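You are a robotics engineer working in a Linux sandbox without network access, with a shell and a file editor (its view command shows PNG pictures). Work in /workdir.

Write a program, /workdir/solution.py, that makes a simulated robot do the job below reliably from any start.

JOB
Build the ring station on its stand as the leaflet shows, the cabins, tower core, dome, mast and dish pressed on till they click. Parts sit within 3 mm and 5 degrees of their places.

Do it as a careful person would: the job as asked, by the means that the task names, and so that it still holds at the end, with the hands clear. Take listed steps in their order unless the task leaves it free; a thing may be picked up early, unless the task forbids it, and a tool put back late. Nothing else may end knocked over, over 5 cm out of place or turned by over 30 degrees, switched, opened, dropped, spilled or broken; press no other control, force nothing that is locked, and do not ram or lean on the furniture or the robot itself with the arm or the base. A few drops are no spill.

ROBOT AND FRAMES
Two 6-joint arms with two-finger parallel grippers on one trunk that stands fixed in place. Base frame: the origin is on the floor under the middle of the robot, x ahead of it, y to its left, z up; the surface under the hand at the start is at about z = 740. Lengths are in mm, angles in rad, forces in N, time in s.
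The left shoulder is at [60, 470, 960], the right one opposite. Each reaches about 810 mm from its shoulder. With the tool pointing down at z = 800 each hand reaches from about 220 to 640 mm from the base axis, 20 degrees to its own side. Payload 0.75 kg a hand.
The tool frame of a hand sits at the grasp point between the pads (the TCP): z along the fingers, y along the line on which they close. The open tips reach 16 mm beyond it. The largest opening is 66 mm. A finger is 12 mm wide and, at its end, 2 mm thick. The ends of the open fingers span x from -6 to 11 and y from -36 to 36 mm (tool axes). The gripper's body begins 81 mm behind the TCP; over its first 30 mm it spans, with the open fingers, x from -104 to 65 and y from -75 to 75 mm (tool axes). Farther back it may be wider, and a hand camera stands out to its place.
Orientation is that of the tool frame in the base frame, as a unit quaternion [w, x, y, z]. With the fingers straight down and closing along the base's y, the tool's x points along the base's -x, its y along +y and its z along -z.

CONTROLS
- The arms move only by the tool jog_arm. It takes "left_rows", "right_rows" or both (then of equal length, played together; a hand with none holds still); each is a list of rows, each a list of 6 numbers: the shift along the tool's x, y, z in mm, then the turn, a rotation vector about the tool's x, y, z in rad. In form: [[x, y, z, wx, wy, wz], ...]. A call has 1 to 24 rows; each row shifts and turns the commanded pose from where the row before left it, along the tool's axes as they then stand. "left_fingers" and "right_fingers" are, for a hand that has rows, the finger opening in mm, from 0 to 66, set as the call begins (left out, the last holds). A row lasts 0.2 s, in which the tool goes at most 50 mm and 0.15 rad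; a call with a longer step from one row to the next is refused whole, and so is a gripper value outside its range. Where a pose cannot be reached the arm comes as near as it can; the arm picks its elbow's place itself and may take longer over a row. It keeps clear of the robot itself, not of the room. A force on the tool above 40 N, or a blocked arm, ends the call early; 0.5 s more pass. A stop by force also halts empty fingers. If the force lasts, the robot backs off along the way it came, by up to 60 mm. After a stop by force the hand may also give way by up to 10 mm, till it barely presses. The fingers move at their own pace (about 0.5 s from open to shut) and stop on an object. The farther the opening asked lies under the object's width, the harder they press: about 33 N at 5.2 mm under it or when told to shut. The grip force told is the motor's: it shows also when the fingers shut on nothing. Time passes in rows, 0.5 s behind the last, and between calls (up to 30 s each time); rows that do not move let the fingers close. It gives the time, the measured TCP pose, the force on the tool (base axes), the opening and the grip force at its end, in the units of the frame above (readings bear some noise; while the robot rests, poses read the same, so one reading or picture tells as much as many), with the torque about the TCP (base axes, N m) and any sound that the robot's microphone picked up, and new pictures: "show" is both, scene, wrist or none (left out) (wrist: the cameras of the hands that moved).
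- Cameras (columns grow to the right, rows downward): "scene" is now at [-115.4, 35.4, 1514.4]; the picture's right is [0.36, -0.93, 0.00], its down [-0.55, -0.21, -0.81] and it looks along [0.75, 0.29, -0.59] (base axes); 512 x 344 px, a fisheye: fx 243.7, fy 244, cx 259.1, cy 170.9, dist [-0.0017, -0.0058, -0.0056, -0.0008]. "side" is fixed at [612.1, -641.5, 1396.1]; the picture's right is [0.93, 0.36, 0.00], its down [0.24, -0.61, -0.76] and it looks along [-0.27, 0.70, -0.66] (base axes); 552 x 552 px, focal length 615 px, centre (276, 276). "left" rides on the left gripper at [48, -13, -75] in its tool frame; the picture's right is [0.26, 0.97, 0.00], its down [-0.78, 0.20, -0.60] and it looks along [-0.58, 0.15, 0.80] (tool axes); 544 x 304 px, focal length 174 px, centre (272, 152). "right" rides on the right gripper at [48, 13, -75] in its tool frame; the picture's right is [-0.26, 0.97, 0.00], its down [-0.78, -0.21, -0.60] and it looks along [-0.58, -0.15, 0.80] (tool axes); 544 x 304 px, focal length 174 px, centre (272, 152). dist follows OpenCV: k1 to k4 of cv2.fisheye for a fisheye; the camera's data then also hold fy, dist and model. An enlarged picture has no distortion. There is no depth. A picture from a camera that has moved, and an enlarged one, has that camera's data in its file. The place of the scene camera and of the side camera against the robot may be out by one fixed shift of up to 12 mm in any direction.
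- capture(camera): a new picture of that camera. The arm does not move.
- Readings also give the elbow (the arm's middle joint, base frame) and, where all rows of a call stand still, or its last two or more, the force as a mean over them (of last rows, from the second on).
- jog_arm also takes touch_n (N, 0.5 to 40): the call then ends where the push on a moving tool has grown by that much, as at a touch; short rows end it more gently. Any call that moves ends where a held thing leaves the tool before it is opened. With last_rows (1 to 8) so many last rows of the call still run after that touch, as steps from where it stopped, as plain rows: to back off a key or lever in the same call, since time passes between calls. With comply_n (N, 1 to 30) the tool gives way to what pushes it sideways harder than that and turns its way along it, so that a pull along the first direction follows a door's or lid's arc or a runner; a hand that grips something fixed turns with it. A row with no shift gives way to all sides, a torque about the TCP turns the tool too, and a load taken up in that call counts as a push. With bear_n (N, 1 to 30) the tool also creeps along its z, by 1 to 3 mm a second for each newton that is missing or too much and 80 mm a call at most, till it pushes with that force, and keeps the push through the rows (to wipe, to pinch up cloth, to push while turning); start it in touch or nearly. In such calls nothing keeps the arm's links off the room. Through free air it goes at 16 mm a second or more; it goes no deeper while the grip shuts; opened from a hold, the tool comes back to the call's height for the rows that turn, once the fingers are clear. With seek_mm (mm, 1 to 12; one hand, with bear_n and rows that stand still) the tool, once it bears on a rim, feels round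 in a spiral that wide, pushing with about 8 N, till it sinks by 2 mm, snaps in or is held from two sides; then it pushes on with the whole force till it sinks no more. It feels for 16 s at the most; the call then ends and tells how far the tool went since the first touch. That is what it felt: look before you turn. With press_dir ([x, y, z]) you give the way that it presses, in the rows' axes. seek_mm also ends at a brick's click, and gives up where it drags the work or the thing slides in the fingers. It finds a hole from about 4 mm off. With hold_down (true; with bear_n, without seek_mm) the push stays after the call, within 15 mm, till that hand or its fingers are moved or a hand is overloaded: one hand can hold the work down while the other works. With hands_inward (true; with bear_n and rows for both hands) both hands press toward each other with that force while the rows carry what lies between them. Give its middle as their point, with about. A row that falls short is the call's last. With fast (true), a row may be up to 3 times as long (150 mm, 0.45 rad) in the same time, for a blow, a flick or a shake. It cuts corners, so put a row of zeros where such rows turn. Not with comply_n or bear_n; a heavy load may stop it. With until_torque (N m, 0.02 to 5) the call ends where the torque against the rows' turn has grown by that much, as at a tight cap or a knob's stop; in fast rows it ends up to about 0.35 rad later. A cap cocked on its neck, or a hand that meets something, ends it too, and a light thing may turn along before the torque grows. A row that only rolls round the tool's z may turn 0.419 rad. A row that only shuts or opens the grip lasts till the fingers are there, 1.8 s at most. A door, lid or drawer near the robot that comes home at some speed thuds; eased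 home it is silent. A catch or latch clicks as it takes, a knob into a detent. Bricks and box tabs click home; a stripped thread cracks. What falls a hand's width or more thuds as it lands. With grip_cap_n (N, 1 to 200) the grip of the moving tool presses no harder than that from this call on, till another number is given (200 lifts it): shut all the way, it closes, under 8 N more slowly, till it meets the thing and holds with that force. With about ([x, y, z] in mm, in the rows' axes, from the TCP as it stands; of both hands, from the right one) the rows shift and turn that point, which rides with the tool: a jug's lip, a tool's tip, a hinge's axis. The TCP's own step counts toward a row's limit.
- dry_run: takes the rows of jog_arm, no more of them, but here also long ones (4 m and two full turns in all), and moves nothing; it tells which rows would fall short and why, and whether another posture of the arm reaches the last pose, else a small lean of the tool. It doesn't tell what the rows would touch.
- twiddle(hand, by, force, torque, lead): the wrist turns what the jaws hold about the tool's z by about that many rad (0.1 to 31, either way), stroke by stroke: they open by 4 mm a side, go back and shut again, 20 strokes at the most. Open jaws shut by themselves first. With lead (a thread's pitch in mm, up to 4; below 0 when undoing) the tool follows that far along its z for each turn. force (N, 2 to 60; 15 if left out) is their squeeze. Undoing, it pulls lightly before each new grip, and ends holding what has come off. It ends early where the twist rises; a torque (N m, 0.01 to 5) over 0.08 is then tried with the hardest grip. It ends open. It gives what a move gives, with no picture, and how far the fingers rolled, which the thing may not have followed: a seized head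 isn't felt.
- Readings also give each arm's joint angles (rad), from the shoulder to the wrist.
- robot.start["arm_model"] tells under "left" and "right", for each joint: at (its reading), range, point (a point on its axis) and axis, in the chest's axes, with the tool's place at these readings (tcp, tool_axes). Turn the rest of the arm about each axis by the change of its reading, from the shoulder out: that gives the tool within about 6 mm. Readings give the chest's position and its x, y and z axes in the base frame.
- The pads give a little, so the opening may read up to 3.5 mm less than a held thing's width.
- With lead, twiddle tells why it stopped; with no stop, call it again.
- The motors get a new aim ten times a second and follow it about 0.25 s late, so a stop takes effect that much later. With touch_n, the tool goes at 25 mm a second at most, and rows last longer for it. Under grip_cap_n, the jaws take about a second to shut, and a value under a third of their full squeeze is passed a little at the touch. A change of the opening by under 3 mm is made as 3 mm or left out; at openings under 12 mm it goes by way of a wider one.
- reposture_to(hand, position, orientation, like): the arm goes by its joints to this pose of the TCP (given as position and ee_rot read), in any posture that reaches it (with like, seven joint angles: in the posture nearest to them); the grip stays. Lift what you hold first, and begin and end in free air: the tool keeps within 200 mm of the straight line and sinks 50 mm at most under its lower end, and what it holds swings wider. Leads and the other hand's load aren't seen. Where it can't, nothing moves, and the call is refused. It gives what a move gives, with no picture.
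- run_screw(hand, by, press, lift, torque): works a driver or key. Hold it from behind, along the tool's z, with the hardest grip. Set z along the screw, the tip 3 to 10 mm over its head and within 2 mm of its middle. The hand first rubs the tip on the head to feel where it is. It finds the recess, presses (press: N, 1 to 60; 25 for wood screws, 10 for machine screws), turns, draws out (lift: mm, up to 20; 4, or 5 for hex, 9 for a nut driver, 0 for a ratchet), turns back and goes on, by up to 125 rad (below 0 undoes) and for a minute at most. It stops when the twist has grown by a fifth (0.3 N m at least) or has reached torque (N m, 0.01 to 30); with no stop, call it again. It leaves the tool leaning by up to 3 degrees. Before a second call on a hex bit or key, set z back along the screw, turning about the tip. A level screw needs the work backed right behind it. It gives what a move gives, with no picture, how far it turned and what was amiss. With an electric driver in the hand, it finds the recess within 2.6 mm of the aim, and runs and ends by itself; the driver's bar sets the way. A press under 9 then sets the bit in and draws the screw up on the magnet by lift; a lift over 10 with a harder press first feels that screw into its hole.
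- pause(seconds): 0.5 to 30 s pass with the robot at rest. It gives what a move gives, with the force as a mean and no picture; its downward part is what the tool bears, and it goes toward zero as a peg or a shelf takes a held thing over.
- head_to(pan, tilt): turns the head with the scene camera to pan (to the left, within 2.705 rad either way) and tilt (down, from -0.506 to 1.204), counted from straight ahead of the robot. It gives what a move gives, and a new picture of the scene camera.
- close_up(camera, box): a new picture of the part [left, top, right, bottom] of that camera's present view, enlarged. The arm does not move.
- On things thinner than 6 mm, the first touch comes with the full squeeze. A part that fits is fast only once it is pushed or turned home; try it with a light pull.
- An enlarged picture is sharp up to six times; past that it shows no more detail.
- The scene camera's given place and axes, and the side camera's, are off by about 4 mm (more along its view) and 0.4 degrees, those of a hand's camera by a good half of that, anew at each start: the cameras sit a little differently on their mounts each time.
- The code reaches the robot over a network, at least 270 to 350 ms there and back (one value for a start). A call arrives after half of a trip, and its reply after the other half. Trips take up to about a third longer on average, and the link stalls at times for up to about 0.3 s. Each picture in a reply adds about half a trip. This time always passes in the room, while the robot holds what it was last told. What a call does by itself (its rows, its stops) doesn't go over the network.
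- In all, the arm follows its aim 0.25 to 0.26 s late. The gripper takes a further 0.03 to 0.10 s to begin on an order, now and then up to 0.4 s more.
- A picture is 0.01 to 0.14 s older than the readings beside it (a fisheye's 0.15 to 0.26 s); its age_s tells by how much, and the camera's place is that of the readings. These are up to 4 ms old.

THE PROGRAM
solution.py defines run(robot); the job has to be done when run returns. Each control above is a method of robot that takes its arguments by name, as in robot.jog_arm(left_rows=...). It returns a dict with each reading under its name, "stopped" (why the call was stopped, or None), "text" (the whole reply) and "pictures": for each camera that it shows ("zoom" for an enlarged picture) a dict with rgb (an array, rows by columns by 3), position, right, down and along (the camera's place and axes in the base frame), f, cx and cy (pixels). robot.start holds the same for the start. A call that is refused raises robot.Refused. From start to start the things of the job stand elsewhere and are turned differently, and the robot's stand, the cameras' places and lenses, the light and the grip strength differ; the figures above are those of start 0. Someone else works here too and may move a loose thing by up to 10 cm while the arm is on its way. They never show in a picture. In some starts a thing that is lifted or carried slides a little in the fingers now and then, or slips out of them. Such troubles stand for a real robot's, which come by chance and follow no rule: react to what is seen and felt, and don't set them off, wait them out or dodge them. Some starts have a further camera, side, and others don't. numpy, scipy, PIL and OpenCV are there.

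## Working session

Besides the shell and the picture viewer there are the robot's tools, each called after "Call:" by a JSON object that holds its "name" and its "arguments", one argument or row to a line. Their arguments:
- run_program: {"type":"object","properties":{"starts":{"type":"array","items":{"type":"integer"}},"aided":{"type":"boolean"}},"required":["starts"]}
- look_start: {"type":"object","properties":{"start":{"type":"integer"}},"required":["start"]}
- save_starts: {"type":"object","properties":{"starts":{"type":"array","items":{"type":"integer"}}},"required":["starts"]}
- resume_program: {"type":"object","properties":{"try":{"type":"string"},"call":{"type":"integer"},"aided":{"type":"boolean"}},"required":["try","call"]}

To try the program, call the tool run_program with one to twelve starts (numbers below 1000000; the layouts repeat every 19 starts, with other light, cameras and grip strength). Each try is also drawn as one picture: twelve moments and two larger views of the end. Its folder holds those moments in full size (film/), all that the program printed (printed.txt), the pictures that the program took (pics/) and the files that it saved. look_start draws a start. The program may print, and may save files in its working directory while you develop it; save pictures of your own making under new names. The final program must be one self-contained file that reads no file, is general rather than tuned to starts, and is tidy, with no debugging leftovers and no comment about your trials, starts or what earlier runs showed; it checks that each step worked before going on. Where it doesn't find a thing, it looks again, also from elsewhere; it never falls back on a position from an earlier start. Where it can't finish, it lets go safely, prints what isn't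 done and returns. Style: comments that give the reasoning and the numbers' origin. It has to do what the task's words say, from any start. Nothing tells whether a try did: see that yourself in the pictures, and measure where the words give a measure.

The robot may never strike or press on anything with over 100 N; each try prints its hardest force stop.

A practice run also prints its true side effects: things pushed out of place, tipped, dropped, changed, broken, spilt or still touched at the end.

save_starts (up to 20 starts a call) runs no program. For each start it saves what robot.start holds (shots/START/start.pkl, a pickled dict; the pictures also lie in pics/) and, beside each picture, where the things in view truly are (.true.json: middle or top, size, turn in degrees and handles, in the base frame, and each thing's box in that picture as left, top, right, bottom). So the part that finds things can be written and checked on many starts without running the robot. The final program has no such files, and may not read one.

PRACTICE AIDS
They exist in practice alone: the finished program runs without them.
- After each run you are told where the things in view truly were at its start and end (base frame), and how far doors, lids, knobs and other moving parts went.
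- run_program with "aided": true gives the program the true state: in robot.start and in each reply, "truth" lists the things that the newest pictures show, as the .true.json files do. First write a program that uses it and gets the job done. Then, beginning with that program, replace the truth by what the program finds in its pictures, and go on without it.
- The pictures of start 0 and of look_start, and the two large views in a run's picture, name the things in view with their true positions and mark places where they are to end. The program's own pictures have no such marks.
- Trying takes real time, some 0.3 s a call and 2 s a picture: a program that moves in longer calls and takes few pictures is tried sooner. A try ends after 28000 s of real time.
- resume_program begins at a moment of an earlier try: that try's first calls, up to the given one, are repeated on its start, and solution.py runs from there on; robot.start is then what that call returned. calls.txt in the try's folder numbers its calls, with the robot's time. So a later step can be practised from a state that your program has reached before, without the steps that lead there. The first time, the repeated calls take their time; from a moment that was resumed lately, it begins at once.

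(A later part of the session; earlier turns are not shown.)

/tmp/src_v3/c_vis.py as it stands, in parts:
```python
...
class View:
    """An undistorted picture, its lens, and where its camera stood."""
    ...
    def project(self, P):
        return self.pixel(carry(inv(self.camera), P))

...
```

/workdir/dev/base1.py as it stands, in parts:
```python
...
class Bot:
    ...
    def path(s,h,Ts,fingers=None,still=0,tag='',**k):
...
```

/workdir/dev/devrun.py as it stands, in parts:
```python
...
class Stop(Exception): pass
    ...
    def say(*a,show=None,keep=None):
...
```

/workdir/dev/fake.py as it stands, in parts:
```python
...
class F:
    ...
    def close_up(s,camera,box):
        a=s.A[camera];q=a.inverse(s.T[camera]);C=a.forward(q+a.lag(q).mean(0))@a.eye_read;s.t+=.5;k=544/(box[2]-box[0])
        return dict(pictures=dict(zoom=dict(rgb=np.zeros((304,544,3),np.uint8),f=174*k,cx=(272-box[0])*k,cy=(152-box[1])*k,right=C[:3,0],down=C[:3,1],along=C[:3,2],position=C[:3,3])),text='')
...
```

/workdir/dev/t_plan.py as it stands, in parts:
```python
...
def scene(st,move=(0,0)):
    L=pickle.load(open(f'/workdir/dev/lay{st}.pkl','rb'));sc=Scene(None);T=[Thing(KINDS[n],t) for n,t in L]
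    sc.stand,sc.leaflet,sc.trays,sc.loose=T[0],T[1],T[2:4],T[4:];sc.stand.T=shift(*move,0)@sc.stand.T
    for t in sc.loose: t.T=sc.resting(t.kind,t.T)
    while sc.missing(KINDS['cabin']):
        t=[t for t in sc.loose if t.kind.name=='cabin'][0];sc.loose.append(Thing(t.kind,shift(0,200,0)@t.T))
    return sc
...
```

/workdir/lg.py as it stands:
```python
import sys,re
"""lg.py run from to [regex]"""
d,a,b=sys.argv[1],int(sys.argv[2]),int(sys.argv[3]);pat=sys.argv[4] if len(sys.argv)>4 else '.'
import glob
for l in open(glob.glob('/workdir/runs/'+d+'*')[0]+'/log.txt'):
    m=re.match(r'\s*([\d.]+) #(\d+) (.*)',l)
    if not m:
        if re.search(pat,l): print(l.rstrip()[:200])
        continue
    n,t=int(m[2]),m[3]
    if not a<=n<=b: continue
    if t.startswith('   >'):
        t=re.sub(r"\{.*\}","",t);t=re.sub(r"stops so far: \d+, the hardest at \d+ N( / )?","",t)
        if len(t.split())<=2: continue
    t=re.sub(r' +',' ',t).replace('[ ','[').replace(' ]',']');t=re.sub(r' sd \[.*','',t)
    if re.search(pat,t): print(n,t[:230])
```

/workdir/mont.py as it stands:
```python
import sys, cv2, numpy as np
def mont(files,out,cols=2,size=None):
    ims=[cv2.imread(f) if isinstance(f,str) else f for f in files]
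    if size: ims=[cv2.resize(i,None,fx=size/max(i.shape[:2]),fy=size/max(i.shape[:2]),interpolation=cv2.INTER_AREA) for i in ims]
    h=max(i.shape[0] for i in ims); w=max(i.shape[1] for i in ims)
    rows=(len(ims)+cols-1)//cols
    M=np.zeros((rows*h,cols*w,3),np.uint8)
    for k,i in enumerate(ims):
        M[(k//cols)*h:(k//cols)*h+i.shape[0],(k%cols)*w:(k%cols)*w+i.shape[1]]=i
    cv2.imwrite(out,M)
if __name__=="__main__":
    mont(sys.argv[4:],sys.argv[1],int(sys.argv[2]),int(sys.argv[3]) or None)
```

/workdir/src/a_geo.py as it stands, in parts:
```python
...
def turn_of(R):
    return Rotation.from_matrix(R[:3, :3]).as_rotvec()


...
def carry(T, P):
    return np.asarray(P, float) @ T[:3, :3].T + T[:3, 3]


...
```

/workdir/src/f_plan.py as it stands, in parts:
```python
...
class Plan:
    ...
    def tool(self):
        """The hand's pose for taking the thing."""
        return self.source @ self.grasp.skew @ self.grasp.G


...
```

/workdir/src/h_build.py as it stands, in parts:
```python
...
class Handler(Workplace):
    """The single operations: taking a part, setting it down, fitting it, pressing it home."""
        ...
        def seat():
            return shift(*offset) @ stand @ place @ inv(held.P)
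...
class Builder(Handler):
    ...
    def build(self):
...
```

```bash
cd /workdir; python3 lg.py 039_start29 120 215 '.' | cut -c1-170 | head -150
```

```text
120 relaxed [-0.81 0.34 -0.3 0.19 0.04 -0.19] [-6.9 6.7 6.7]
123 station match 0.72 n 300 [-0.05 0.18 0.34 -0.17 0.16 0.16]
123 placed segment match 0.96 n 460 [-0.32 -0.3 0.55 0.4 0.03 -0.27]
123 == checkpoint segment 1 cpu 22
127 inspect segment match 0.94 n 462 [0.1 0.04 0.99] tilt 2.0
127 pick left segment cost 2.8 lean 34 width 17 skew [0. 0. 0.] [438.77 256.6 749.94] 
130 second match 0.93 n 339 [-0.11 -0.26 -0.12]
136 at grasp [-0.93 1.36 0.13 0.42 0.27 0.23] [0.7 -1.2 1.6]
137 gripped 16.5
139 held match 0.91 n 242 [-1.28 1.13 0.39 -1.75 0.6 -2.26]
143 held match 0.92 n 242 [0.17 0.17 -0.28 -0.86 -0.11 -0.31]
144 station match 0.69 n 292 [0.15 -0.09 -0.09 -0.25 -0.1 0.02]
150 held match 0.90 n 291 [-0.1 -0. 0.16 0.09 0.05 0.01]
150 station match 0.75 n 218 [0.17 -0.4 0.15 -0.32 -0.21 0.16]
150 miss [0.26 -1.41 0.93 -0.91 -0.38 0.05]
154 lined up [-0.33 0.98 -0.73 0.05 0.1 0.12]
155 lowered 20.0 [-0.38 0.19 -20.85 -0.14 -0.13 -0.2] [-3.7 3.2 3.1]
156 lowered 17.5 [0.11 0.3 -19.22 -0.22 -0.2 -0.2] [-2.9 2.7 4.3]
157 lowered 14.5 [-0.01 0.76 -19.03 -0.09 0. 0.05] [-6.8 6.9 6.3]
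158 pushed 3 [0.35 0.58 -18.24 -0.08 0. 0.22] [0.5 -1.3 5.5]
159 pushed 6 [0.64 0.04 -12.93 -0.2 0.35 0.35] [3.3 -4.2 3.7]
160 lowered 11.0 [0. 0.13 -11.42 -0.2 0.27 0.4] [-8.7 7.5 2.5]
161 lowered 7.0 [-0.27 0.03 -10.08 -0.18 0.15 0.36] [-7.4 6.6 5.6]
162 lowered 3.0 [-0.08 0.37 -9.04 -0.1 0.13 0.45] [-3.7 5.4 8.7]
163 lowered 0.5 [-0.45 0.55 -8.36 -0.01 0.18 0.4] [-6. 7.4 10.7]
164 pushed 5 [-0.32 0.26 -6.81 0.18 0.3 0.44] [6.8 -4.7 9.8]
165 pushed 10 [-0.35 0.55 -5.92 0.27 0.45 0.44] [6.4 -4.7 13.3]
171 held match 0.92 n 291 [0.02 -0.04 -0.12 0.16 -0.25 0.12]
171 station match 0.73 n 209 [-2.09 2.59 0.87 -0.13 1.05 0.55]
171 miss [0.29 -0.91 10.27 -1.35 0.74 0.51]
175 lined up [0.73 -0.29 0.78 -0.26 -0.38 0.08]
176 lowered 20.0 [0.07 -0.42 -18.49 -0.28 -0.17 0.22] [0.6 0. 2.6]
177 lowered 17.5 [-0.5 0.43 -18.48 -0.08 0.06 0.17] [1.6 0.2 3.]
178 lowered 14.5 [-0.53 0.73 -17.8 0.09 0.05 0.21] [-2.4 3.8 4.6]
179 pushed 3 [-0.46 0.85 -17.38 0.39 -0.23 -0.09] [2.9 -0.5 8.3]
180 pushed 6 [-0.6 0.96 -17.28 0.52 -0.04 -0.12] [5.6 -4.4 11.8]
184 station match 0.69 n 274 [-3.54 3.09 -0.14 -0.19 -0.09 0.58]
190 held match 0.93 n 292 [-0.05 0.14 0.05 0.1 0.07 -0.26]
190 station match 0.75 n 220 [0.24 -0.51 -0.02 -0.46 -0.14 0.12]
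190 miss [-0.93 -0.42 -2.21 -0.24 -0.1 -0.19]
194 lined up [-0.58 0.36 -0.87 -0.08 -0.01 -0.05]
195 lowered 20.0 [-0.15 -0.04 -20.03 -0.29 -0.12 0.04] [-6.2 6.8 3.3]
196 lowered 17.5 [-0.42 0.14 -19.95 -0.24 0.16 0.33] [2. 0.5 5.5]
197 lowered 14.5 [-0.31 0.34 -18.99 0.31 0.02 0.14] [-7.3 9.2 9.]
198 pushed 3 [-0.01 0.2 -18.43 0.43 -0.09 0.14] [4.7 -2.3 10.1]
199 pushed 6 [0.54 -1.09 -16.36 0.17 -0.21 0.15] [4.2 -2.6 3.2]
205 held match 0.93 n 292 [0.03 -0.06 0.06 -0.07 0.44 0.04]
205 station match 0.78 n 212 [0.07 -0.43 0.2 -0.39 -0.16 -0.1]
205 miss [0.37 -0.19 1.16 -0.08 -0.48 -0.02]
207 lined up [0.08 -0.16 -0.27 -0.06 -0.34 0.16]
208 lowered 20.0 [-1.19 0.98 -21.32 0.32 0.13 0.21] [1.9 -1.6 3.6]
209 lowered 17.5 [0.28 0.11 -18.83 -0.01 -0.48 -0.03] [-4.4 2.4 2.4]
210 lowered 14.5 [0.87 1.17 -16.02 0.06 -0.36 0.17] [-6.9 5.8 4.1]
211 pushed 3 [0.73 1.24 -14.25 0.12 -0.03 0.35] [0.8 -2.1 2.7]
212 lowered 11.0 [-0.28 0.1 -12.34 0.15 -0.02 0.27] [-4.9 4.7 4.1]
213 lowered 7.0 [-0.28 0.29 -9.54 0.17 -0.02 0.33] [-6.3 4.6 5.8]
214 lowered 3.0 [-0.47 0.5 -8.4 0.33 -0.07 0.33] [-5.2 6.9 9.9]
215 lowered 0.5 [-0.59 0.6 -7.56 0.44 -0.19 0.27] [-9.3 10.4 11.4]
```

```bash
cd /workdir; cat dev/rec.py; cat dev/dv.py; sed -n 1,110p src/e_scene.py; cat runs/039_start29/calls.txt | sed -n 150,170p | cut -c1-200
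```

```text
"""dev only: wraps the robot, logs calls to calls.log, keeps the last truth"""
import numpy as np, time, pickle, os
class Rec:
    def __init__(s,robot):
        s.r=robot;s.start=robot.start;s.Refused=robot.Refused;s.truth={};s.f=open('log.txt','a');s.t=0;s.n=0;s.take(robot.start)
    def take(s,r):
        if r.get('truth'): s.last_truth=r['truth']
        s.t=r.get('time_s',s.t)
    def say(s,*a):
        print('%6.1f #%d'%(s.t,s.n),*a,file=s.f,flush=True)
    def __getattr__(s,name):
        fn=getattr(s.r,name)
        def call(**k):
            r=fn(**k);s.n+=1;s.take(r)
            if name!='close_up':
                ex=[l for l in r['text'].split('\n') if not l.startswith(('left joints','right joints','left_','right_','time_s','chest','head pan')) and l.strip()]
                if ex: s.say('   >',name,{a:b for a,b in k.items() if 'rows' not in a and a!='show'},' / '.join(ex)[:400])
            return r
        return call
import sys,pickle,time,os
os.environ.setdefault('OMP_NUM_THREADS','1');os.environ.setdefault('OPENBLAS_NUM_THREADS','1')
sys.path[:0]=['/workdir/src','/workdir']
from c_vis import *
import mont
np.set_printoptions(precision=2,suppress=True,linewidth=200)
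NAME={'station stand':'stand','ring segment':'segment','cabin':'cabin','tower core':'core','deck ring':'deck','dome':'dome','mast':'mast','radar dish':'dish','solar panel':'panel'}
def draw(view,items,up=1,most=900):
    I=cv2.resize(view.rgb[...,::-1],None,fx=up,fy=up,interpolation=cv2.INTER_CUBIC).copy()
    for k,(shape,T) in enumerate(items):
        c=Contour(shape,T,view,most)
        for x,y in (c.u+.5)*up: I[int(y),int(x)]=[(0,255,0),(255,0,255),(0,255,255),(255,255,0)][k%4]
    return I
def nominal(h):
    sg=1 if h=='right' else -1
    R=np.array([[-.257*sg,-.776,-.576],[.966,-.206*sg,-.153*sg],[0,-.596,.803]]);return pose(Rotation.from_matrix(R).as_matrix(),[47.65,12.7*sg,-74.8])
def truth_poses(t):
    k=NAME[t['name']];y=rad(t['yaw']);c=shift(*t['centre'])
    if k=='stand': return [shift(*t['centre'][:2],740)@about_z(y)]
    if k=='segment': return [c@about_z(y+np.pi/2)@shift(8,0,-5)]
    if k=='cabin': return [c@about_z(y+np.pi/2)@shift(0,0,-9)]
    h=t['size'][2]
    if t['tilt']>30: return [c@about_z(y+j*np.pi/12)@about_y(rad(t['tilt']))@shift(0,0,-h/2) for j in (range(24) if k=='mast' else (0,6,12,18))]
    return [c@about_z(y)@shift(0,0,-h/2)]
def compare(things,TT,off=(0,0,0)):
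    out=[]
    for t in TT:
        k=NAME[t['name']];c=np.array(t['centre'])
        C=[x for x in things if x.kind.name==k]
        if k=='stand': continue
        if not C: out.append(k+' MISSING');continue
        x=min(C,key=lambda x:norm(x.centre-c));d=x.centre+off-c;tilt=np.degrees(np.arccos(x.T[2,2]))
        out.append('%s %.2f d%.0f z%.0f t%.0f%s'%(k[:3],getattr(x,'merit',0),norm(d[:2]),d[2],tilt-t['tilt'],' BAD' if norm(d)>7 or abs(tilt-t['tilt'])>15 else ''))
    return '|'.join(out)
from d_arm import *
from scipy.spatial import cKDTree

# ---------------------------------------------------------------------------------------------
# What is on the table, as the head camera finds it
# ---------------------------------------------------------------------------------------------

TABLE = 740.
TRAY_FLOOR = 5.
NEAR_TILES = [(x, y) for x in (350, 640) for y in (270, -60, -390)]
ALL_TILES = NEAR_TILES + [(x, y) for x in (350, 640) for y in (590, -710)] + [(870, 400), (870, -450)]


class Kind:
    """What all parts of one kind share. A part's frame has its origin under it and z up as built.

    rests are the ways it can lie, the usual one first. symmetry counts the turns about z after which
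    it looks the same. pinches are the places to hold it by: (middle, closing line, width, how far the
    fingertips reach past the middle, cost). entry is how far above its place it meets its pegs or its
    hole, and top the height at which fingertips can press on it, with their opening."""

    def __init__(self, name, paint, count, rests, symmetry, pinches=(), entry=0, top=None, clicks=False):
        self.name, self.paint, self.count, self.symmetry, self.pinches = name, paint, count, symmetry, pinches
        self.entry, self.top, self.clicks = entry, top, clicks
        self.shape, self.sketch = SHAPES[name], SKETCHES[name]
        self.skin = self.shape.skin(2 if count else 10 if name == 'leaflet' else 3)
        self.tree = cKDTree(self.skin)
        self.middle, self.half = (self.skin.min(0) + self.skin.max(0)) / 2, np.ptp(self.skin, axis=0) / 2
        self.radius = norm(self.skin - self.middle, axis=1).max()
        self.spins = np.array([about_z(2 * PI * k / symmetry) for k in range(symmetry)])
        self.rests = []
        for R in rests:
            T = R @ shift(*-self.middle)
            self.rests.append(shift(0, 0, -carry(T, self.skin)[:, 2].min()) @ T)
        self.free_rests = self.rests[name == 'panel':]       # a panel stands only in a holder

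    def tumbles(self):
        """Poses with the part's middle at the origin and turned in all ways, some 20 degrees apart."""
        n = 240 if self.symmetry == ROUND else 110       # its axis runs through a spiral that covers the sphere evenly
        spins = np.arange(0, 2 * PI / self.symmetry - .01, rad(20))
        return [about_z(2.4 * k) @ about_y(np.arccos(1 - 2 * k / (n - 1))) @ about_z(a) @ shift(*-self.middle) for k in range(n) for a in spins]

    def lying(self, T):
        """Which rest the pose T is nearest to, and all poses that look like T and lie in that way."""
        poses, ups = T @ self.spins, np.array([R[2, :3] for R in self.rests])
        if self.symmetry == ROUND:       # a round part's x axis is put where the rests have it
            poses = T @ about_z(np.arctan2(-T[2, 1], -T[2, 0])) @ self.spins
        alike = poses[:, 2, :3] @ ups.T
        k = alike.max(0).argmax()
        return k, poses if abs(ups[k][2]) > .99 else poses[[alike[:, k].argmax()]]


FLAT, OVER = pose(), about_x(PI)
ROUND = 24      # a round part counts as having this many equal headings
ACROSS, ALONG, THROUGH = (0, 1, 0), (1, 0, 0), (0, 0, 1)
KINDS = {k.name: k for k in [
    Kind('stand', GREY, 0, [FLAT], 2),
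    Kind('ring_tray', SLATE, 0, [FLAT], 1),
    Kind('tower_tray', SLATE, 0, [FLAT], 1),
    Kind('leaflet', 0, 0, [FLAT], 1),
    Kind('cabin', ORANGE, 4, [FLAT, about_x(PI / 2), OVER, about_y(PI / 2)], 2,
         [((0, 0, 10), ACROSS, 19.7, 6, 0), ((0, 0, 10), ALONG, 41.5, 6, .5), ((14, 0, 10), ACROSS, 19.7, 4, 6), ((-14, 0, 10), ACROSS, 19.7, 4, 6)]
         + [((x, 0, 9.5), THROUGH, 19, 4, 6) for x in (0, 14, -14)], 9, (18.5, 0), True),
    Kind('segment', WHITE, 4, [FLAT, OVER], 1,
         [((80.6 * np.cos(a) - 80, 80.6 * np.sin(a), 4.75), (np.cos(a), np.sin(a), 0), 17, 3.5, 4 * a * a)
          for a in rad([0, 10, -10, 20, -20, 29, -29])] + [((.6, 0, 4.75), THROUGH, 9.5, 5, 6)], 19, (9.5, 0)),
    Kind('deck', BLUE, 1, [FLAT, OVER], ROUND, [((0, 0, 5), ACROSS, 50, 3.5, 0), ((15, 0, 5), THROUGH, 10, 4, 6)], 19, (10, 22)),
    Kind('dish', YELLOW, 1, [FLAT, OVER, about_y(rad(52))], ROUND, [((0, 0, 16), ACROSS, 36, 5, 0)], 7, (13, 8), True),
    Kind('mast', RED, 1, [about_y(rad(96))], ROUND,
         [((0, 0, z), ACROSS, 9.6, 3.5, cost) for z, cost in ((22, 0), (27, .5), (18, 1))], 9, (42, 0), True),
    Kind('dome', WHITE, 1, [FLAT, about_y(rad(100)), OVER], ROUND, [((0, 0, 6), ACROSS, 34, 4.5, 0)], 9, (23, 5), True),
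    Kind('panel', NAVY, 2, [FLAT, about_x(PI / 2)], 2,
         [((0, 0, 68), ACROSS, 3, 6, 0), ((10, 0, 71), ACROSS, 3, 4, 2), ((-10, 0, 71), ACROSS, 3, 4, 2),
          ((0, 0, 71), ALONG, 32, 4, .7), ((0, 0, 60), ALONG, 32, 5, .7), ((0, 0, 45), ALONG, 32, 5, 1)], 12, (76, 16)),
    Kind('core', GREY, 1, [about_y(PI / 2), FLAT], ROUND,
         [((0, 0, 24), ACROSS, 28, 7, 0), ((0, 0, 38), ACROSS, 28, 5, 1), ((0, 0, 54), ACROSS, 9.9, 4, 3)], 14, (63, 0), True)]}

# The leaflet's steps: each kind with its places in the stand's frame.
STEPS = [('segment', [about_z(PI / 4 + k * PI / 2) @ shift(80, 0, 48) for k in range(4)]),
         ('cabin', [about_z(k * PI / 2) @ shift(80, 0, 58) @ about_z(PI / 2) for k in range(4)]),
         ('core', [shift(0, 0, 48)]),
         ('deck', [shift(0, 0, 92)]),
         ('dome', [shift(0, 0, 102)]),
         ('mast', [shift(0, 0, 116.5)]),
         ('dish', [shift(0, 0, 151.5)]),
         ('panel', [shift(48, 0, 48), shift(-48, 0, 48)])]


class Thing:
    def __init__(self, kind, T, merit=1.):
        self.kind, self.T, self.merit = kind, T, merit
        self.failed = []        # the hands and grasps that didn't hold it
        self.relays = self.looks = 0        # how often it has been set down, and looked at in vain
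        self.place = None       # its pose in the stand's frame, once it is on it
        self.fallen = False     # whether it lies anyhow on other things or under the ring, where one view can't place it
        self.clicked, self.home, self.high, self.pushes = False, False, 0., 0

    def failures(self, arm, grasp):
        """The added cost of trying again what has failed before."""
        return sum(1 + 3 * (a is arm and norm(apart(g.G, grasp.G) * (1, 1, 1, 20, 20, 20)) < 8) for a, g in self.failed)

    @property
    def centre(self):
        return carry(self.T, self.kind.middle)

    def points(self):
        return carry(self.T, self.kind.skin)

    def overlaps(self, other):
        if norm(self.centre - other.centre) > self.kind.radius + other.kind.radius:
150 254.3 s close_up
151 255.5 s reposture_to
152 256.5 s reposture_to
153 257.5 s reposture_to
154 258.6 s reposture_to
155 259.6 s reposture_to
156 260.6 s reposture_to
157 261.6 s reposture_to
158 262.6 s reposture_to
159 263.6 s reposture_to
160 264.6 s reposture_to
161 265.6 s reposture_to
162 266.7 s reposture_to
163 267.7 s reposture_to
164 268.7 s reposture_to
165 269.7 s reposture_to
166 273.7 s jog_arm
167 275.7 s jog_arm
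168 276.7 s reposture_to
169 277.7 s reposture_to
170 278.7 s reposture_to
```

```bash
cd /workdir; cat > solution.py <<'EOF'
import sys; sys.path[:0]=['/workdir/src','/workdir/dev']
import devrun, h_build
from h_build import *
import cv2
def hook(b,R):
    thread0=Handler.thread
    def thread(s,arm,seat):
        out=thread0(s,arm,seat)
        for cam in ('scene','side','left'):
            try:
                r=R.r.capture(camera=cam)
            except Exception as e:
                continue
            v=View(r['pictures'][cam])
            P=carry(arm.tool()@arm.held.P,arm.held.kind.skin)
            if cam=='left': continue
            uv=v.project(P);lo,hi=uv.min(0)-12,uv.max(0)+12
            z=R.r.close_up(camera=cam,box=[float(x) for x in (*lo,*hi)])
            cv2.imwrite('dbg/x%d_%s.png'%(R.n,cam),z['pictures']['zoom']['rgb'][...,::-1])
            R.say('TRUTH',[(t['name'],t['centre'],t['yaw'],t['tilt']) for t in r.get('truth',[]) if t['name'] in('ring segment','station stand')])
        T=arm.tool()@arm.held.P
        R.say('est',carry(T,arm.held.kind.middle),np.degrees(turn_of(T@inv(seat@arm.held.P))),b.scene.stand.T[:3,3],np.degrees(np.arctan2(b.scene.stand.T[1,0],b.scene.stand.T[0,0])),np.degrees(np.arctan2(T[1,0],T[0,0])))
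        R.say('tool',arm.tool()[:3,3],carry(arm.tool(),TIP),arm.tool()[:3,:3])
        raise devrun.Stop
    Handler.thread=thread
    b.build()
def run(robot): devrun.run(robot,most=8,resume='/workdir/runs/039_start29/ck123.pkl',hook=hook)
EOF
```

```text
(no output)
```

Call:
{"name": "resume_program", "arguments": {
  "try": "039_start29",
  "call": 123,
  "aided": true
}}

```text
start 29: the program ran to its end; ended at 270 s after 46 calls; force stops 0; side effects: st arc2 is still touched; st arc2 does not stay where it was left; picture: runs/040_start29/film.png
truly, at the start (base frame, mm): station stand middle [517.0, -56.0, 773.0], turned -168.0 degrees; ring segment middle [550.0, 226.0, 750.0], turned -90.0 degrees; cabin middle [546.0, 112.0, 754.0], turned -90.0 degrees; ring segment middle [492.0, 226.0, 750.0], turned -90.0 degrees; cabin middle [482.0, 112.0, 754.0], turned -90.0 degrees; ring segment middle [434.0, 226.0, 750.0], turned -90.0 degrees; cabin middle [418.0, 112.0, 754.0], turned -90.0 degrees; ring segment middle [376.0, 226.0, 750.0], turned -90.0 degrees; cabin middle [357.0, 134.0, 754.0], turned 33.0 degrees; deck ring middle [420.0, -327.0, 750.0], turned -10.0 degrees; solar panel middle [538.0, -262.0, 785.0], turned -92.0 degrees; solar panel middle [535.0, -352.0, 785.0], turned -92.0 degrees; tower core middle [355.0, -273.0, 759.0], turned 91.0 degrees; dome middle [343.0, -222.0, 756.0], turned 95.0 degrees; mast middle [422.0, -228.0, 751.0], turned -3.0 degrees; radar dish middle [341.0, -375.0, 754.0], turned 156.0 degrees
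truly, at the end (base frame, mm): station stand middle [517.0, -56.0, 774.0], turned -168.0 degrees; ring segment middle [556.0, 5.0, 793.0], turned -33.0 degrees; cabin middle [546.0, 112.0, 754.0], turned -90.0 degrees; ring segment middle [492.0, 226.0, 750.0], turned -90.0 degrees; cabin middle [482.0, 112.0, 754.0], turned -90.0 degrees; ring segment middle [456.0, -16.0, 799.0], turned 57.0 degrees; cabin middle [418.0, 112.0, 754.0], turned -90.0 degrees; ring segment middle [376.0, 226.0, 750.0], turned -90.0 degrees; cabin middle [357.0, 134.0, 754.0], turned 33.0 degrees; deck ring middle [420.0, -327.0, 750.0], turned -10.0 degrees; solar panel middle [538.0, -262.0, 785.0], turned -92.0 degrees; solar panel middle [535.0, -352.0, 785.0], turned -92.0 degrees; tower core middle [355.0, -273.0, 759.0], turned 91.0 degrees; dome middle [343.0, -222.0, 756.0], turned 95.0 degrees; mast middle [422.0, -228.0, 751.0], turned -3.0 degrees; radar dish middle [341.0, -375.0, 754.0], turned 156.0 degrees
```

```bash
cd /workdir; python3 lg.py 040_start29 150 215 '.' | cut -c1-400 | tail -30; grep -A3 -E "TRUTH|tool" runs/040_start29/log.txt | cut -c1-700; ls runs/040_start29/dbg; python3 mont.py /tmp/m.png 2 700 runs/040_start29/dbg/x*.png
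```

```text
150 held match 0.89 n 279 [-0.07 -0.05 0.13 0.24 -0.01 0.14] true [-0.6 1.1 0.7] t 6
150 station match 0.73 n 217 [0.17 -0.54 -0.11 -0.33 -0.24 0.15]
150 miss [-0.21 -0.54 -0.24 -0.59 0.07 0.16]
154 lined up [0.16 -0.56 -0.36 -0.69 -0. 0.46] true [-1.3 1.1 1.2] t 6
155 lowered 20.0 [-0.36 0.2 -22.43 -0.42 0.14 0.38] [6.7 -6.2 -2.5]
156 lowered 17.5 [-0.31 0.67 -19.9 0.1 0.3 0.18] [10.6 -9.7 -3.4]
157 lowered 14.5 [0.32 0.79 -18.18 0.11 0.36 0.54] [-4.3 5.9 6.9]
158 pushed 3 [1.13 -0.29 -14.64 -0.13 -0.17 0.32] [-0.6 -0.9 1.4]
159 lowered 11.0 [-0.4 0.43 -12.5 -0.1 0.03 0.22] [1.7 -1.3 3.]
160 lowered 7.0 [-0.64 0.55 -10.3 -0.08 0.12 0.28] [-5.9 7. 5.9]
161 lowered 3.0 [-0.93 0.68 -8.77 0.06 0.12 0.33] [-8.2 9.6 8.9]
162 lowered 0.5 [-1.03 0.78 -8.26 0.06 0.13 0.3] [-4.8 7.5 11.]
163 pushed 5 [-0.74 0.61 -7.23 0.14 0.13 0.32] [-2.5 2.5 8.2]
164 pushed 10 [-0.8 0.55 -6.84 0.13 0.22 0.37] [2.5 -1.3 13.8]
164 TRUTH [('station stand', [517.0, -56.0, 773.0], -168.0, 0), ('ring segment', [556.0, 5.0, 793.0], -33.0, 0), ('ring segment', [492.0, 226.0, 750.0], -90.0, 0), ('ring segment', [456.0, -16.0, 799.0], 57.0, 7), ('ring segment', [37
164 TRUTH [('station stand', [517.0, -56.0, 774.0], -168.0, 0), ('ring segment', [556.0, 5.0, 793.0], -33.0, 0), ('ring segment', [492.0, 226.0, 750.0], -90.0, 0), ('ring segment', [456.0, -16.0, 799.0], 57.0, 7), ('ring segment', [37
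164 est [457.92 -16.61 798.93] [-0.13 -0.22 -0.37] [517.85 -54.76 740.] 11.877519521274408 146.64814982390328
164 tool [440.54 -28.16 808.95] [438.66 -39.92 798.23] [[-0.22 -0.97 -0.07]
 [-0.79  0.22 -0.57]
 [ 0.57 -0.07 -0.82]]
164 end cpu 5 mem 152
 267.5 #164 TRUTH [('station stand', [517.0, -56.0, 773.0], -168.0, 0), ('ring segment', [556.0, 5.0, 793.0], -33.0, 0), ('ring segment', [492.0, 226.0, 750.0], -90.0, 0), ('ring segment', [456.0, -16.0, 799.0], 57.0, 7), ('ring segment', [376.0, 226.0, 750.0], -90.0, 0)]
 267.5 #164 TRUTH [('station stand', [517.0, -56.0, 774.0], -168.0, 0), ('ring segment', [556.0, 5.0, 793.0], -33.0, 0), ('ring segment', [492.0, 226.0, 750.0], -90.0, 0), ('ring segment', [456.0, -16.0, 799.0], 57.0, 7), ('ring segment', [376.0, 226.0, 750.0], -90.0, 0)]
 267.5 #164 est [457.92 -16.61 798.93] [-0.13 -0.22 -0.37] [517.85 -54.76 740.  ] 11.877519521274408 146.64814982390328
 267.5 #164 tool [440.54 -28.16 808.95] [438.66 -39.92 798.23] [[-0.22 -0.97 -0.07]
 [-0.79  0.22 -0.57]
 [ 0.57 -0.07 -0.82]]
 267.5 #164 end cpu 5 mem 152
0127_inspect.jpg
0127_inspect.pkl
0131_second.jpg
0131_second.pkl
0144_station.jpg
0144_station.pkl
0150_station.jpg
0150_station.pkl
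x164_scene.png
x164_side.png
```

View /tmp/m.png

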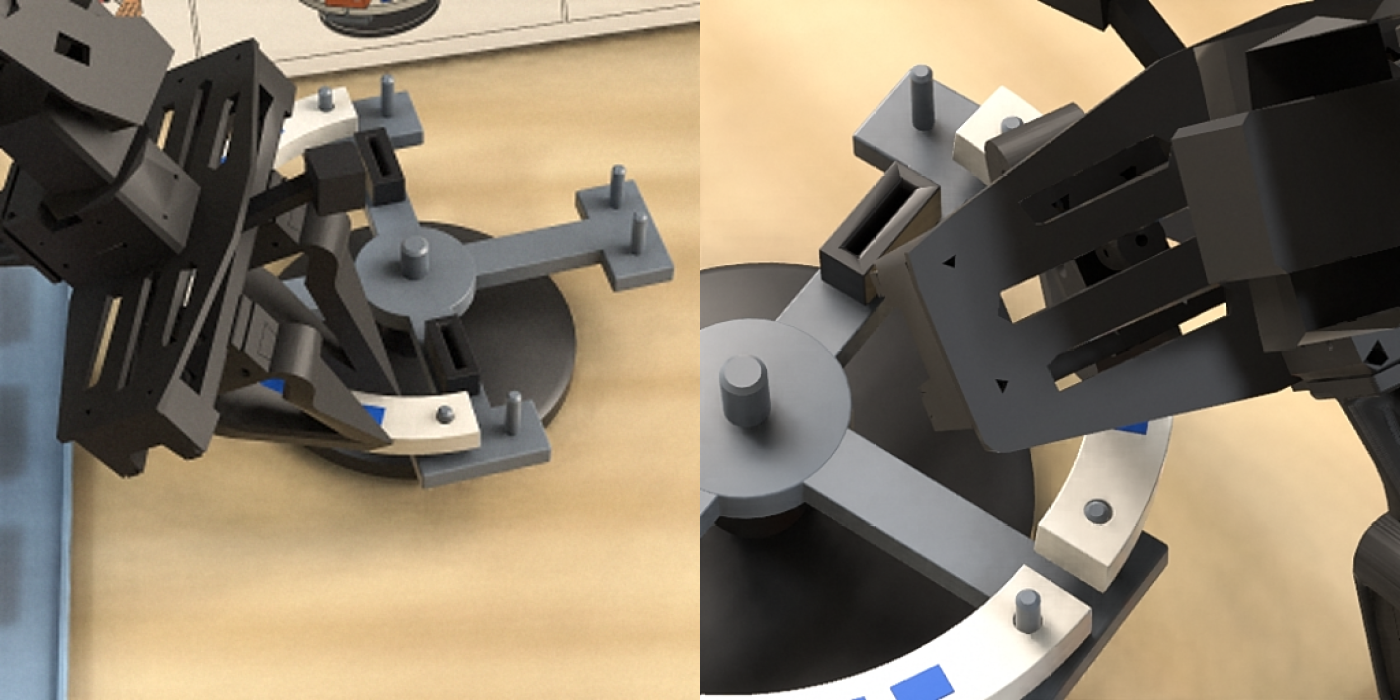

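```bash
cd /workdir; python3 lg.py 040_start29 123 150 '.' | cut -c1-200; cat src/c_vis.py
```

```text
123 == checkpoint segment 1 cpu 1
127 inspect segment match 0.96 n 463 [0.09 -0. 0.88] tilt 2.3
127 pick left segment cost 2.8 lean 34 width 17 skew [0. 0. 0.] [438.57 256.41 749.89] 
131 second match 0.93 n 317 [-0.01 -0.2 0.]
136 at grasp [0.6 -0.19 0.24 0.13 0.02 -0.02] [-7.4 5.5 3.1]
137 gripped 16.5
139 held match 0.85 n 242 [-0.9 0.35 0.56 -0.92 0.36 -0.28] true [2. 0.9 -0.6] t 0
143 held match 0.91 n 237 [0.08 0.43 -0.17 -2.36 0.25 -1.38] true [-1. 1.2 0.6] t 3
144 station match 0.71 n 291 [0.13 0.08 0.22 -0.22 -0.15 0.01]
150 held match 0.89 n 279 [-0.07 -0.05 0.13 0.24 -0.01 0.14] true [-0.6 1.1 0.7] t 6
150 station match 0.73 n 217 [0.17 -0.54 -0.11 -0.33 -0.24 0.15]
150 miss [-0.21 -0.54 -0.24 -0.59 0.07 0.16]
 [-0.79  0.22 -0.57]
 [ 0.57 -0.07 -0.82]]
from b_models import *

# ---------------------------------------------------------------------------------------------
# Fitting a known solid to pictures by its edges
# ---------------------------------------------------------------------------------------------


class View:
    """An undistorted picture, its lens, and where its camera stood."""

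    def __init__(self, data):
        self.rgb = data['rgb']
        self.h, self.w = self.rgb.shape[:2]
        self.f, self.c = float(data['f']), np.array([data['cx'], data['cy']], float) - .5
        R = Rotation.from_matrix(np.c_[data['right'], data['down'], data['along']]).as_matrix()
        self.camera = pose(R, data['position'])
        self.cover = np.zeros((0, 3, 3))       # triangles (camera frame) that may hide what is fitted
        self.kept = {}

    def variant(self, camera=None, cover=()):
        """The same picture, with its camera given in another frame or with more things in the way."""
        v = object.__new__(View)
        v.__dict__.update(self.__dict__)
        v.camera = self.camera if camera is None else camera
        v.cover = np.concatenate([self.cover] + [carry(inv(v.camera) @ T, shape.tris) for shape, T in cover])
        return v

    def with_picture(self, rgb, f, c):
        v = self.variant()
        v.rgb, (v.h, v.w), v.f, v.c, v.kept = rgb, rgb.shape[:2], f, c, {}
        return v

    def shrunk(self, k):
        return self.with_picture(cv2.resize(self.rgb, None, fx=k, fy=k, interpolation=cv2.INTER_AREA), self.f * k, (self.c + .5) * k - .5)

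    def around(self, point, radius):
        """The piece of the picture that shows everything within radius mm of a point."""
        r = radius * self.f / norm(point - self.camera[:3, 3]) + 12
        u = self.project(point)
        lo = np.clip(u - r, 0, (self.w - 24, self.h - 24)).astype(int)
        hi = np.maximum(u + r, lo + 24).astype(int)
        return self.with_picture(self.rgb[lo[1]:hi[1], lo[0]:hi[0]], self.f, self.c - lo)

    def pixel(self, C):
        return C[..., :2] / np.maximum(C[..., 2:], 1.) * self.f + self.c

    def project(self, P):
        return self.pixel(carry(inv(self.camera), P))

    def on_level(self, uv, z):
        """The points at height z that these pixels show."""
        uv = np.asarray(uv, float)
        ray = np.concatenate([(uv - self.c) / self.f, np.ones_like(uv[..., :1])], -1) @ self.camera[:3, :3].T
        return self.camera[:3, 3] + ray * (z - self.camera[2, 3]) / ray[..., 2:]

    def mask(self, tris):
        """The pixels that these triangles (camera frame) cover."""
        mask = np.zeros((self.h, self.w), np.uint8)
        for corners in self.pixel(tris[tris[:, :, 2].min(1) > 1]):
            cv2.fillConvexPoly(mask, np.round(corners * 8).astype(np.int32), 1, shift=3)
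        return mask

    def silhouette(self, shape, T):
        return self.mask(carry(inv(self.camera) @ T, shape.tris))

    def shows(self, points):
        """The share of these points that is in the picture and not covered."""
        C = carry(inv(self.camera), points)
        u = self.pixel(C)
        inside = (u > 0).all(1) & (u < (self.w, self.h)).all(1) & (C[:, 2] > 5)
        inside[inside] = self.rgb[u[inside, 1].astype(int), u[inside, 0].astype(int)].any(1)       # a mosaic's gaps are black
        return (~hidden(C[inside], self.cover)).sum() / len(C)

    def once(self, key, make):
        if key not in self.kept:
            self.kept[key] = make()

    def slopes(self, blur):
        def make():
            I = cv2.GaussianBlur(self.rgb.astype(np.float32), (0, 0), blur)
            level = cv2.blur(I, (int(20 * blur),) * 2) + 40      # contrast counts alike in light and shade
            return [cv2.Sobel(I, cv2.CV_32F, a, 1 - a, scale=1 / 8) / level for a in (1, 0)]
        return self.once(('slopes', blur), make)

    def chroma(self):
        def make():
            L = np.log(cv2.GaussianBlur(self.rgb.astype(np.float32), (0, 0), 1) + 8)
            return L[..., 0] - L[..., 2], L[..., 1] - (L[..., 0] + L[..., 2]) / 2
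        return self.once('chroma', make)

    def likeness(self, paint):
        """For each pixel, from 0 to 1, how well it has that colour."""
        def make():
            (a, b), (a0, b0, da, db) = self.chroma(), TINTS[paint]
            return 1 / (1 + (((a - a0) / da) ** 2 + ((b - b0) / db) ** 2) ** 2)
        return self.once(('likeness', paint), make)

    def edge_map(self, paint, way):
        """At a quarter of the size: how much there is an edge with that colour behind it.

        way counts the edge's outward normal in sixteenths of a turn; from 16 on, either side will do."""
        def plain():
            gx, gy = self.slopes(1.5)
            g = norm(gx * c + gy * s, axis=2) - 1.5 * norm(gy * c - gx * s, axis=2)
            return np.maximum(g, 0) / (np.maximum(g, 0) + .02)

        def make():
            g = self.once(('plain', way % 8), plain)
            if paint:
                like = self.likeness(paint)
                g = g * (.25 + .75 * np.max([np.roll(like, (round(d * s), round(d * c)), (0, 1))
                                             for d in ((3,) if way < 16 else (3, -3))], 0))
            g = cv2.dilate(g.astype(np.float32), np.ones((6, 6)))
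            return cv2.resize(g, (self.w // 4, self.h // 4), interpolation=cv2.INTER_AREA)
        c, s = np.float32([np.cos(way * PI / 8), np.sin(way * PI / 8)])
        return self.once(('map', paint, way), make)


def hidden(P, tris):
    """Which of the points (camera frame) lie behind one of the triangles."""
    out = np.zeros(len(P), bool)
    N = np.cross(tris[:, 1] - tris[:, 0], tris[:, 2] - tris[:, 0])
    D = (N * tris[:, 0]).sum(1)
    keep = (D < -1e-9) & (tris[:, :, 2].min(1) > 1)
    tris, N, D = tris[keep], N[keep], D[keep]
    uv = (P[:, :2] / P[:, 2:]).astype(np.float32)
    tv = (tris[:, :, :2] / tris[:, :, 2:]).astype(np.float32)
    lo, hi = tv.min(1), tv.max(1)
    i, j = np.nonzero((uv[:, :1] >= lo[:, 0]) & (uv[:, :1] <= hi[:, 0]) &
                      (uv[:, 1:] >= lo[:, 1]) & (uv[:, 1:] <= hi[:, 1]))
    a = tv[j] - uv[i, None]
    b = np.roll(a, -1, 1)
    inside = (a[..., 0] * b[..., 1] - a[..., 1] * b[..., 0] <= 0).all(1)
    i, j = i[inside], j[inside]
    out[i[((N[j] * P[i]).sum(1) - D[j]) / norm(N[j], axis=1) < -.1]] = True
    return out


class Contour:
    """Points along the edges that a view should show of a shape at T."""

    def __init__(self, shape, T, view, most=500):
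        self.view, self.T = view, inv(view.camera) @ T
        R = self.T[:3, :3]
        E = carry(self.T, shape.ends)
        front = (shape.normals @ R.T * E.mean(1)[:, None]).sum(2) < 0
        outline = front[:, 0] != front[:, 1]
        uv = view.pixel(E)
        use = np.nonzero((outline | shape.sharp & front.any(1)) & (E[:, :, 2].min(1) > 5) &
                         (uv.max(1) > 0).all(1) & (uv.min(1) < (view.w, view.h)).all(1))[0]
        run = np.r_[0, np.cumsum(np.minimum(norm(uv[use, 1] - uv[use, 0], axis=1), 2000))]
        s = np.arange(1, run[-1], max(2.5, run[-1] / most))
        k = np.searchsorted(run, s, 'right') - 1
        e, t = use[k], (s - run[k]) / (run[k + 1] - run[k])
        D = shape.ends[e, 1] - shape.ends[e, 0]
        P = shape.ends[e, 0] + t[:, None] * D
        C = carry(self.T, P)
        u = view.pixel(C)
        ok = (u > 3).all(1) & (u < (view.w - 4, view.h - 4)).all(1)
        ok[ok] = ~hidden(C[ok], np.r_[carry(self.T, shape.tris), view.cover])
        self.share = ok.mean() if len(ok) else 0.
        e, D, self.P, self.C, self.u = e[ok], D[ok], P[ok], C[ok], u[ok]
        self.edge, self.part = e, t[ok]
        self.outline, self.paint = outline[e], shape.paint[e]
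        d = unit(view.pixel(self.C + .01 * unit(D) @ R.T) - self.u)
        n = np.c_[-d[:, 1], d[:, 0]]
        outward = view.pixel(self.C + .01 * shape.normals[e].sum(1) @ R.T) - self.u
        self.n = n * np.where((outward * n).sum(1, keepdims=True) < 0, -1, 1)

    def pull(self):
        """How the points move along their normals (pixels) with a nudge of the shape."""
        z = self.C[:, 2:]
        g = np.c_[self.n, -(self.n * self.C[:, :2]).sum(1, keepdims=True) / z] * self.view.f / z @ self.T[:3, :3]
        return np.c_[g, np.cross(self.P, g)]

    def steps(self, reach, blur):
        """The colour steps that lie on the normals: the offsets searched, and each step's place and strength."""
        step = blur / 2
        t = np.arange(-np.ceil(reach / step) - 1, np.ceil(reach / step) + 2) * step
        line = self.u[:, None] + t[:, None] * self.n[:, None]
        along = np.c_[self.n[:, 1], -self.n[:, 0]][:, None]
        X, Y = (sum(sample(g, line + s * blur * along) for s in (-1.5, 0, 1.5)) / 3 for g in self.view.slopes(blur))
        nx, ny = self.n.T[:, :, None, None]
        g, skew = norm(X * nx + Y * ny, axis=2), norm(X * ny - Y * nx, axis=2)
        a, b, c = g[:, :-2], g[:, 1:-1], g[:, 2:]
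        peak = (b > a) & (b >= c)
        place = t[1:-1] + step * .5 * (a - c) / np.minimum(a - 2 * b + c, -1e-9) * peak
        strength = np.maximum(b - 2 * skew[:, 1:-1], 0) * blur * peak
        strength = strength / (strength + .02) * (strength > .005)
        # Glare can take a part's colour away, so the wrong colour inside only weakens an outline.
        for paint in set(self.paint) - {0}:
            i = (self.paint == paint) & self.outline
            if i.any():
                inside = line[i, 1:-1] - (1 + 1.5 * blur) * self.n[i, None]
                strength[i] *= .4 + .6 * sample(self.view.likeness(paint), inside)
        return t[1:-1], place, strength


def sample(image, uv):
    return cv2.remap(image, uv.astype(np.float32), None, cv2.INTER_LINEAR)


def sweep(shape, T, view, reach):
    """Slides the shape's picture by up to reach pixels; gives the best match's score and pose."""
    c = Contour(shape, T, view, 300)
    if len(c.u) < 10:
        return 0., T
    r = int(reach / 4) + 1
    ways = np.round(np.arctan2(c.n[:, 1], c.n[:, 0]) / (PI / 8)).astype(int) % 16
    ways = np.where(c.outline, ways, 16 + ways % 8)
    maps = {key: np.pad(view.edge_map(*key), r + 1) for key in set(zip(c.paint, ways))}
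    S = np.zeros((2 * r + 1, 2 * r + 1), np.float32)
    for (x, y), paint, way in zip((c.u // 4).astype(int) + 1, c.paint, ways):
        S += maps[paint, way][y:y + 2 * r + 1, x:x + 2 * r + 1]
    y, x = np.unravel_index(S.argmax(), S.shape)
    middle = c.C.mean(0)
    move = np.array([x - r, y - r, 0]) * 4 / view.f * middle[2]
    return S.max() / (len(c.u) + 10), shift(*view.camera[:3, :3] @ move) @ T


class Fit:
    """The pose of a shape that best explains some views, beginning at start and drawn toward prior.

    T is the pose and cov its covariance; match is the share of the expected edges that were found,
    and rim that share for the outline alone."""

    # Search length (pixels), blur, number of starts, and the widths within which edges count.
    ROUNDS = [(20, 2., 24, (7, 5, 3.5, 2.5)), (12, 1.4, 24, (3.5, 2.5, 1.7)), (7, 1., 16, (2, 1.4, 1)), (4, 1., 1, (1, .8))]

    def __init__(self, shape, views, prior, cov, start=None, first=0):
        self.T, self.cov = prior if start is None else start, cov
        self.match = self.rim = self.count = self.score = 0
        dice = np.random.default_rng(0)
        for reach, blur, starts, widths in self.ROUNDS[first:]:
            seen = [c for c in (Contour(shape, self.T, v) for v in views) if len(c.u) >= 8]
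            if not seen:
                self.match = self.rim = 0
                return
            J = np.concatenate([c.pull() for c in seen])
            found = [c.steps(reach, blur) for c in seen]
            t, place, strength = found[0][0], *(np.concatenate([f[k] for f in found]) for k in (1, 2))
            # Neighbouring points err alike, so a view counts as 40 points, each good to
            # 0.3 pixel in the picture and 0.12 mm in the model.
            worth = np.concatenate([np.full(len(c.u), min(1, 40 / len(c.u))) for c in seen])
            noise = .3 ** 2 + np.concatenate([.12 * c.view.f / c.C[:, 2] for c in seen]) ** 2
            JJ = (J[:, :, None] * J[:, None]).reshape(-1, 36)
            W, home, rows = inv(cov), apart(self.T, prior), np.arange(len(J))
            X = dice.multivariate_normal(np.zeros(6), inv(W + JJ.mean(0).reshape(6, 6) * 40 / reach ** 2), starts)
            X[0] = 0
            for w in widths:
                bell = np.exp(-.5 * (np.subtract.outer(t, t) / w) ** 2)
                L = strength ** 2 @ bell
                target = (strength ** 2 * place) @ bell / (L + 1e-12)
                for _ in range(5):
                    k = np.clip(np.round((X @ J.T - t[0]) / (t[1] - t[0])).astype(int), 0, len(t) - 1)
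                    like = L[rows, k]
                    weight = like / (like + .05) * worth / (noise + w * w / 9)
                    H = (weight @ JJ).reshape(-1, 6, 6) + W
                    X = np.linalg.solve(H, ((weight * target[rows, k]) @ J + W @ home)[..., None])[..., 0]
            score = 4 * np.log1p(like / .05) @ worth - .5 * np.einsum('ki,ij,kj->k', X - home, W, X - home)
            best = score.argmax()
            self.T, self.cov, self.score = nudge(self.T, X[best]), inv(H[best]), score[best]
            near = np.abs(place - (J @ X[best])[:, None]) < .7 + np.sqrt(noise)[:, None]
            hit, outline = np.minimum((strength * near).max(1) * 2.5, 1), np.concatenate([c.outline for c in seen])
            self.match, self.rim, self.count = hit.mean(), hit[outline].sum() / (outline.sum() + 1), len(J)


def locate(shape, view, T, cov, mm, turns=(0,)):
    """The best fit within about mm of T, trying it turned about the vertical by each of turns."""
    middle = carry(T, shape.ends.mean((0, 1)))
    reach = min(mm * view.f / norm(middle - view.camera[:3, 3]), 300)
    tries = [sweep(shape, shift(*middle) @ about_z(a) @ shift(*-middle) @ T, view, reach) for a in turns]
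    fits = []
    for _, found in sorted(tries, key=lambda t: -t[0])[:3]:
        # The sweep keeps the distance; sliding along the line of sight restores the height instead.
        there = carry(found @ inv(T), middle)
        found = shift(*np.clip(view.on_level(view.project(there), middle[2]) - there, -mm, mm)) @ found
        fits.append(Fit(shape, [view], found, cov))
    return max(fits, key=lambda f: f.score)


def mosaic(views, f):
    """One large view, of focal length f, from enlarged pictures that one camera took without moving."""
    corners = np.array([(np.array(p) - v.c) / v.f * f for v in views for p in ((0, 0), (v.w - 1, v.h - 1))])
    c = -corners.min(0)
    size = tuple((corners.max(0) + c).astype(int))
    total, weight = 0, 1e-6
    for v in views:
        k = f / v.f
        A = np.c_[np.eye(2) * k, c - k * v.c]
        # Each picture has its own exposure; a wide blend keeps the seams from looking like edges.
        rim = np.minimum.outer(*(np.minimum(np.arange(n), np.arange(n)[::-1]) for n in (v.h, v.w))).astype(np.float32)
        w = cv2.warpAffine(rim, A, size)[..., None] ** 2
        rgb = cv2.GaussianBlur(v.rgb, (0, 0), .4 / k) if k < .7 else v.rgb
        total, weight = total + w * cv2.warpAffine(rgb, A, size, flags=cv2.INTER_CUBIC), weight + w
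    return views[0].with_picture((total / weight).astype(np.uint8), f, c)
```

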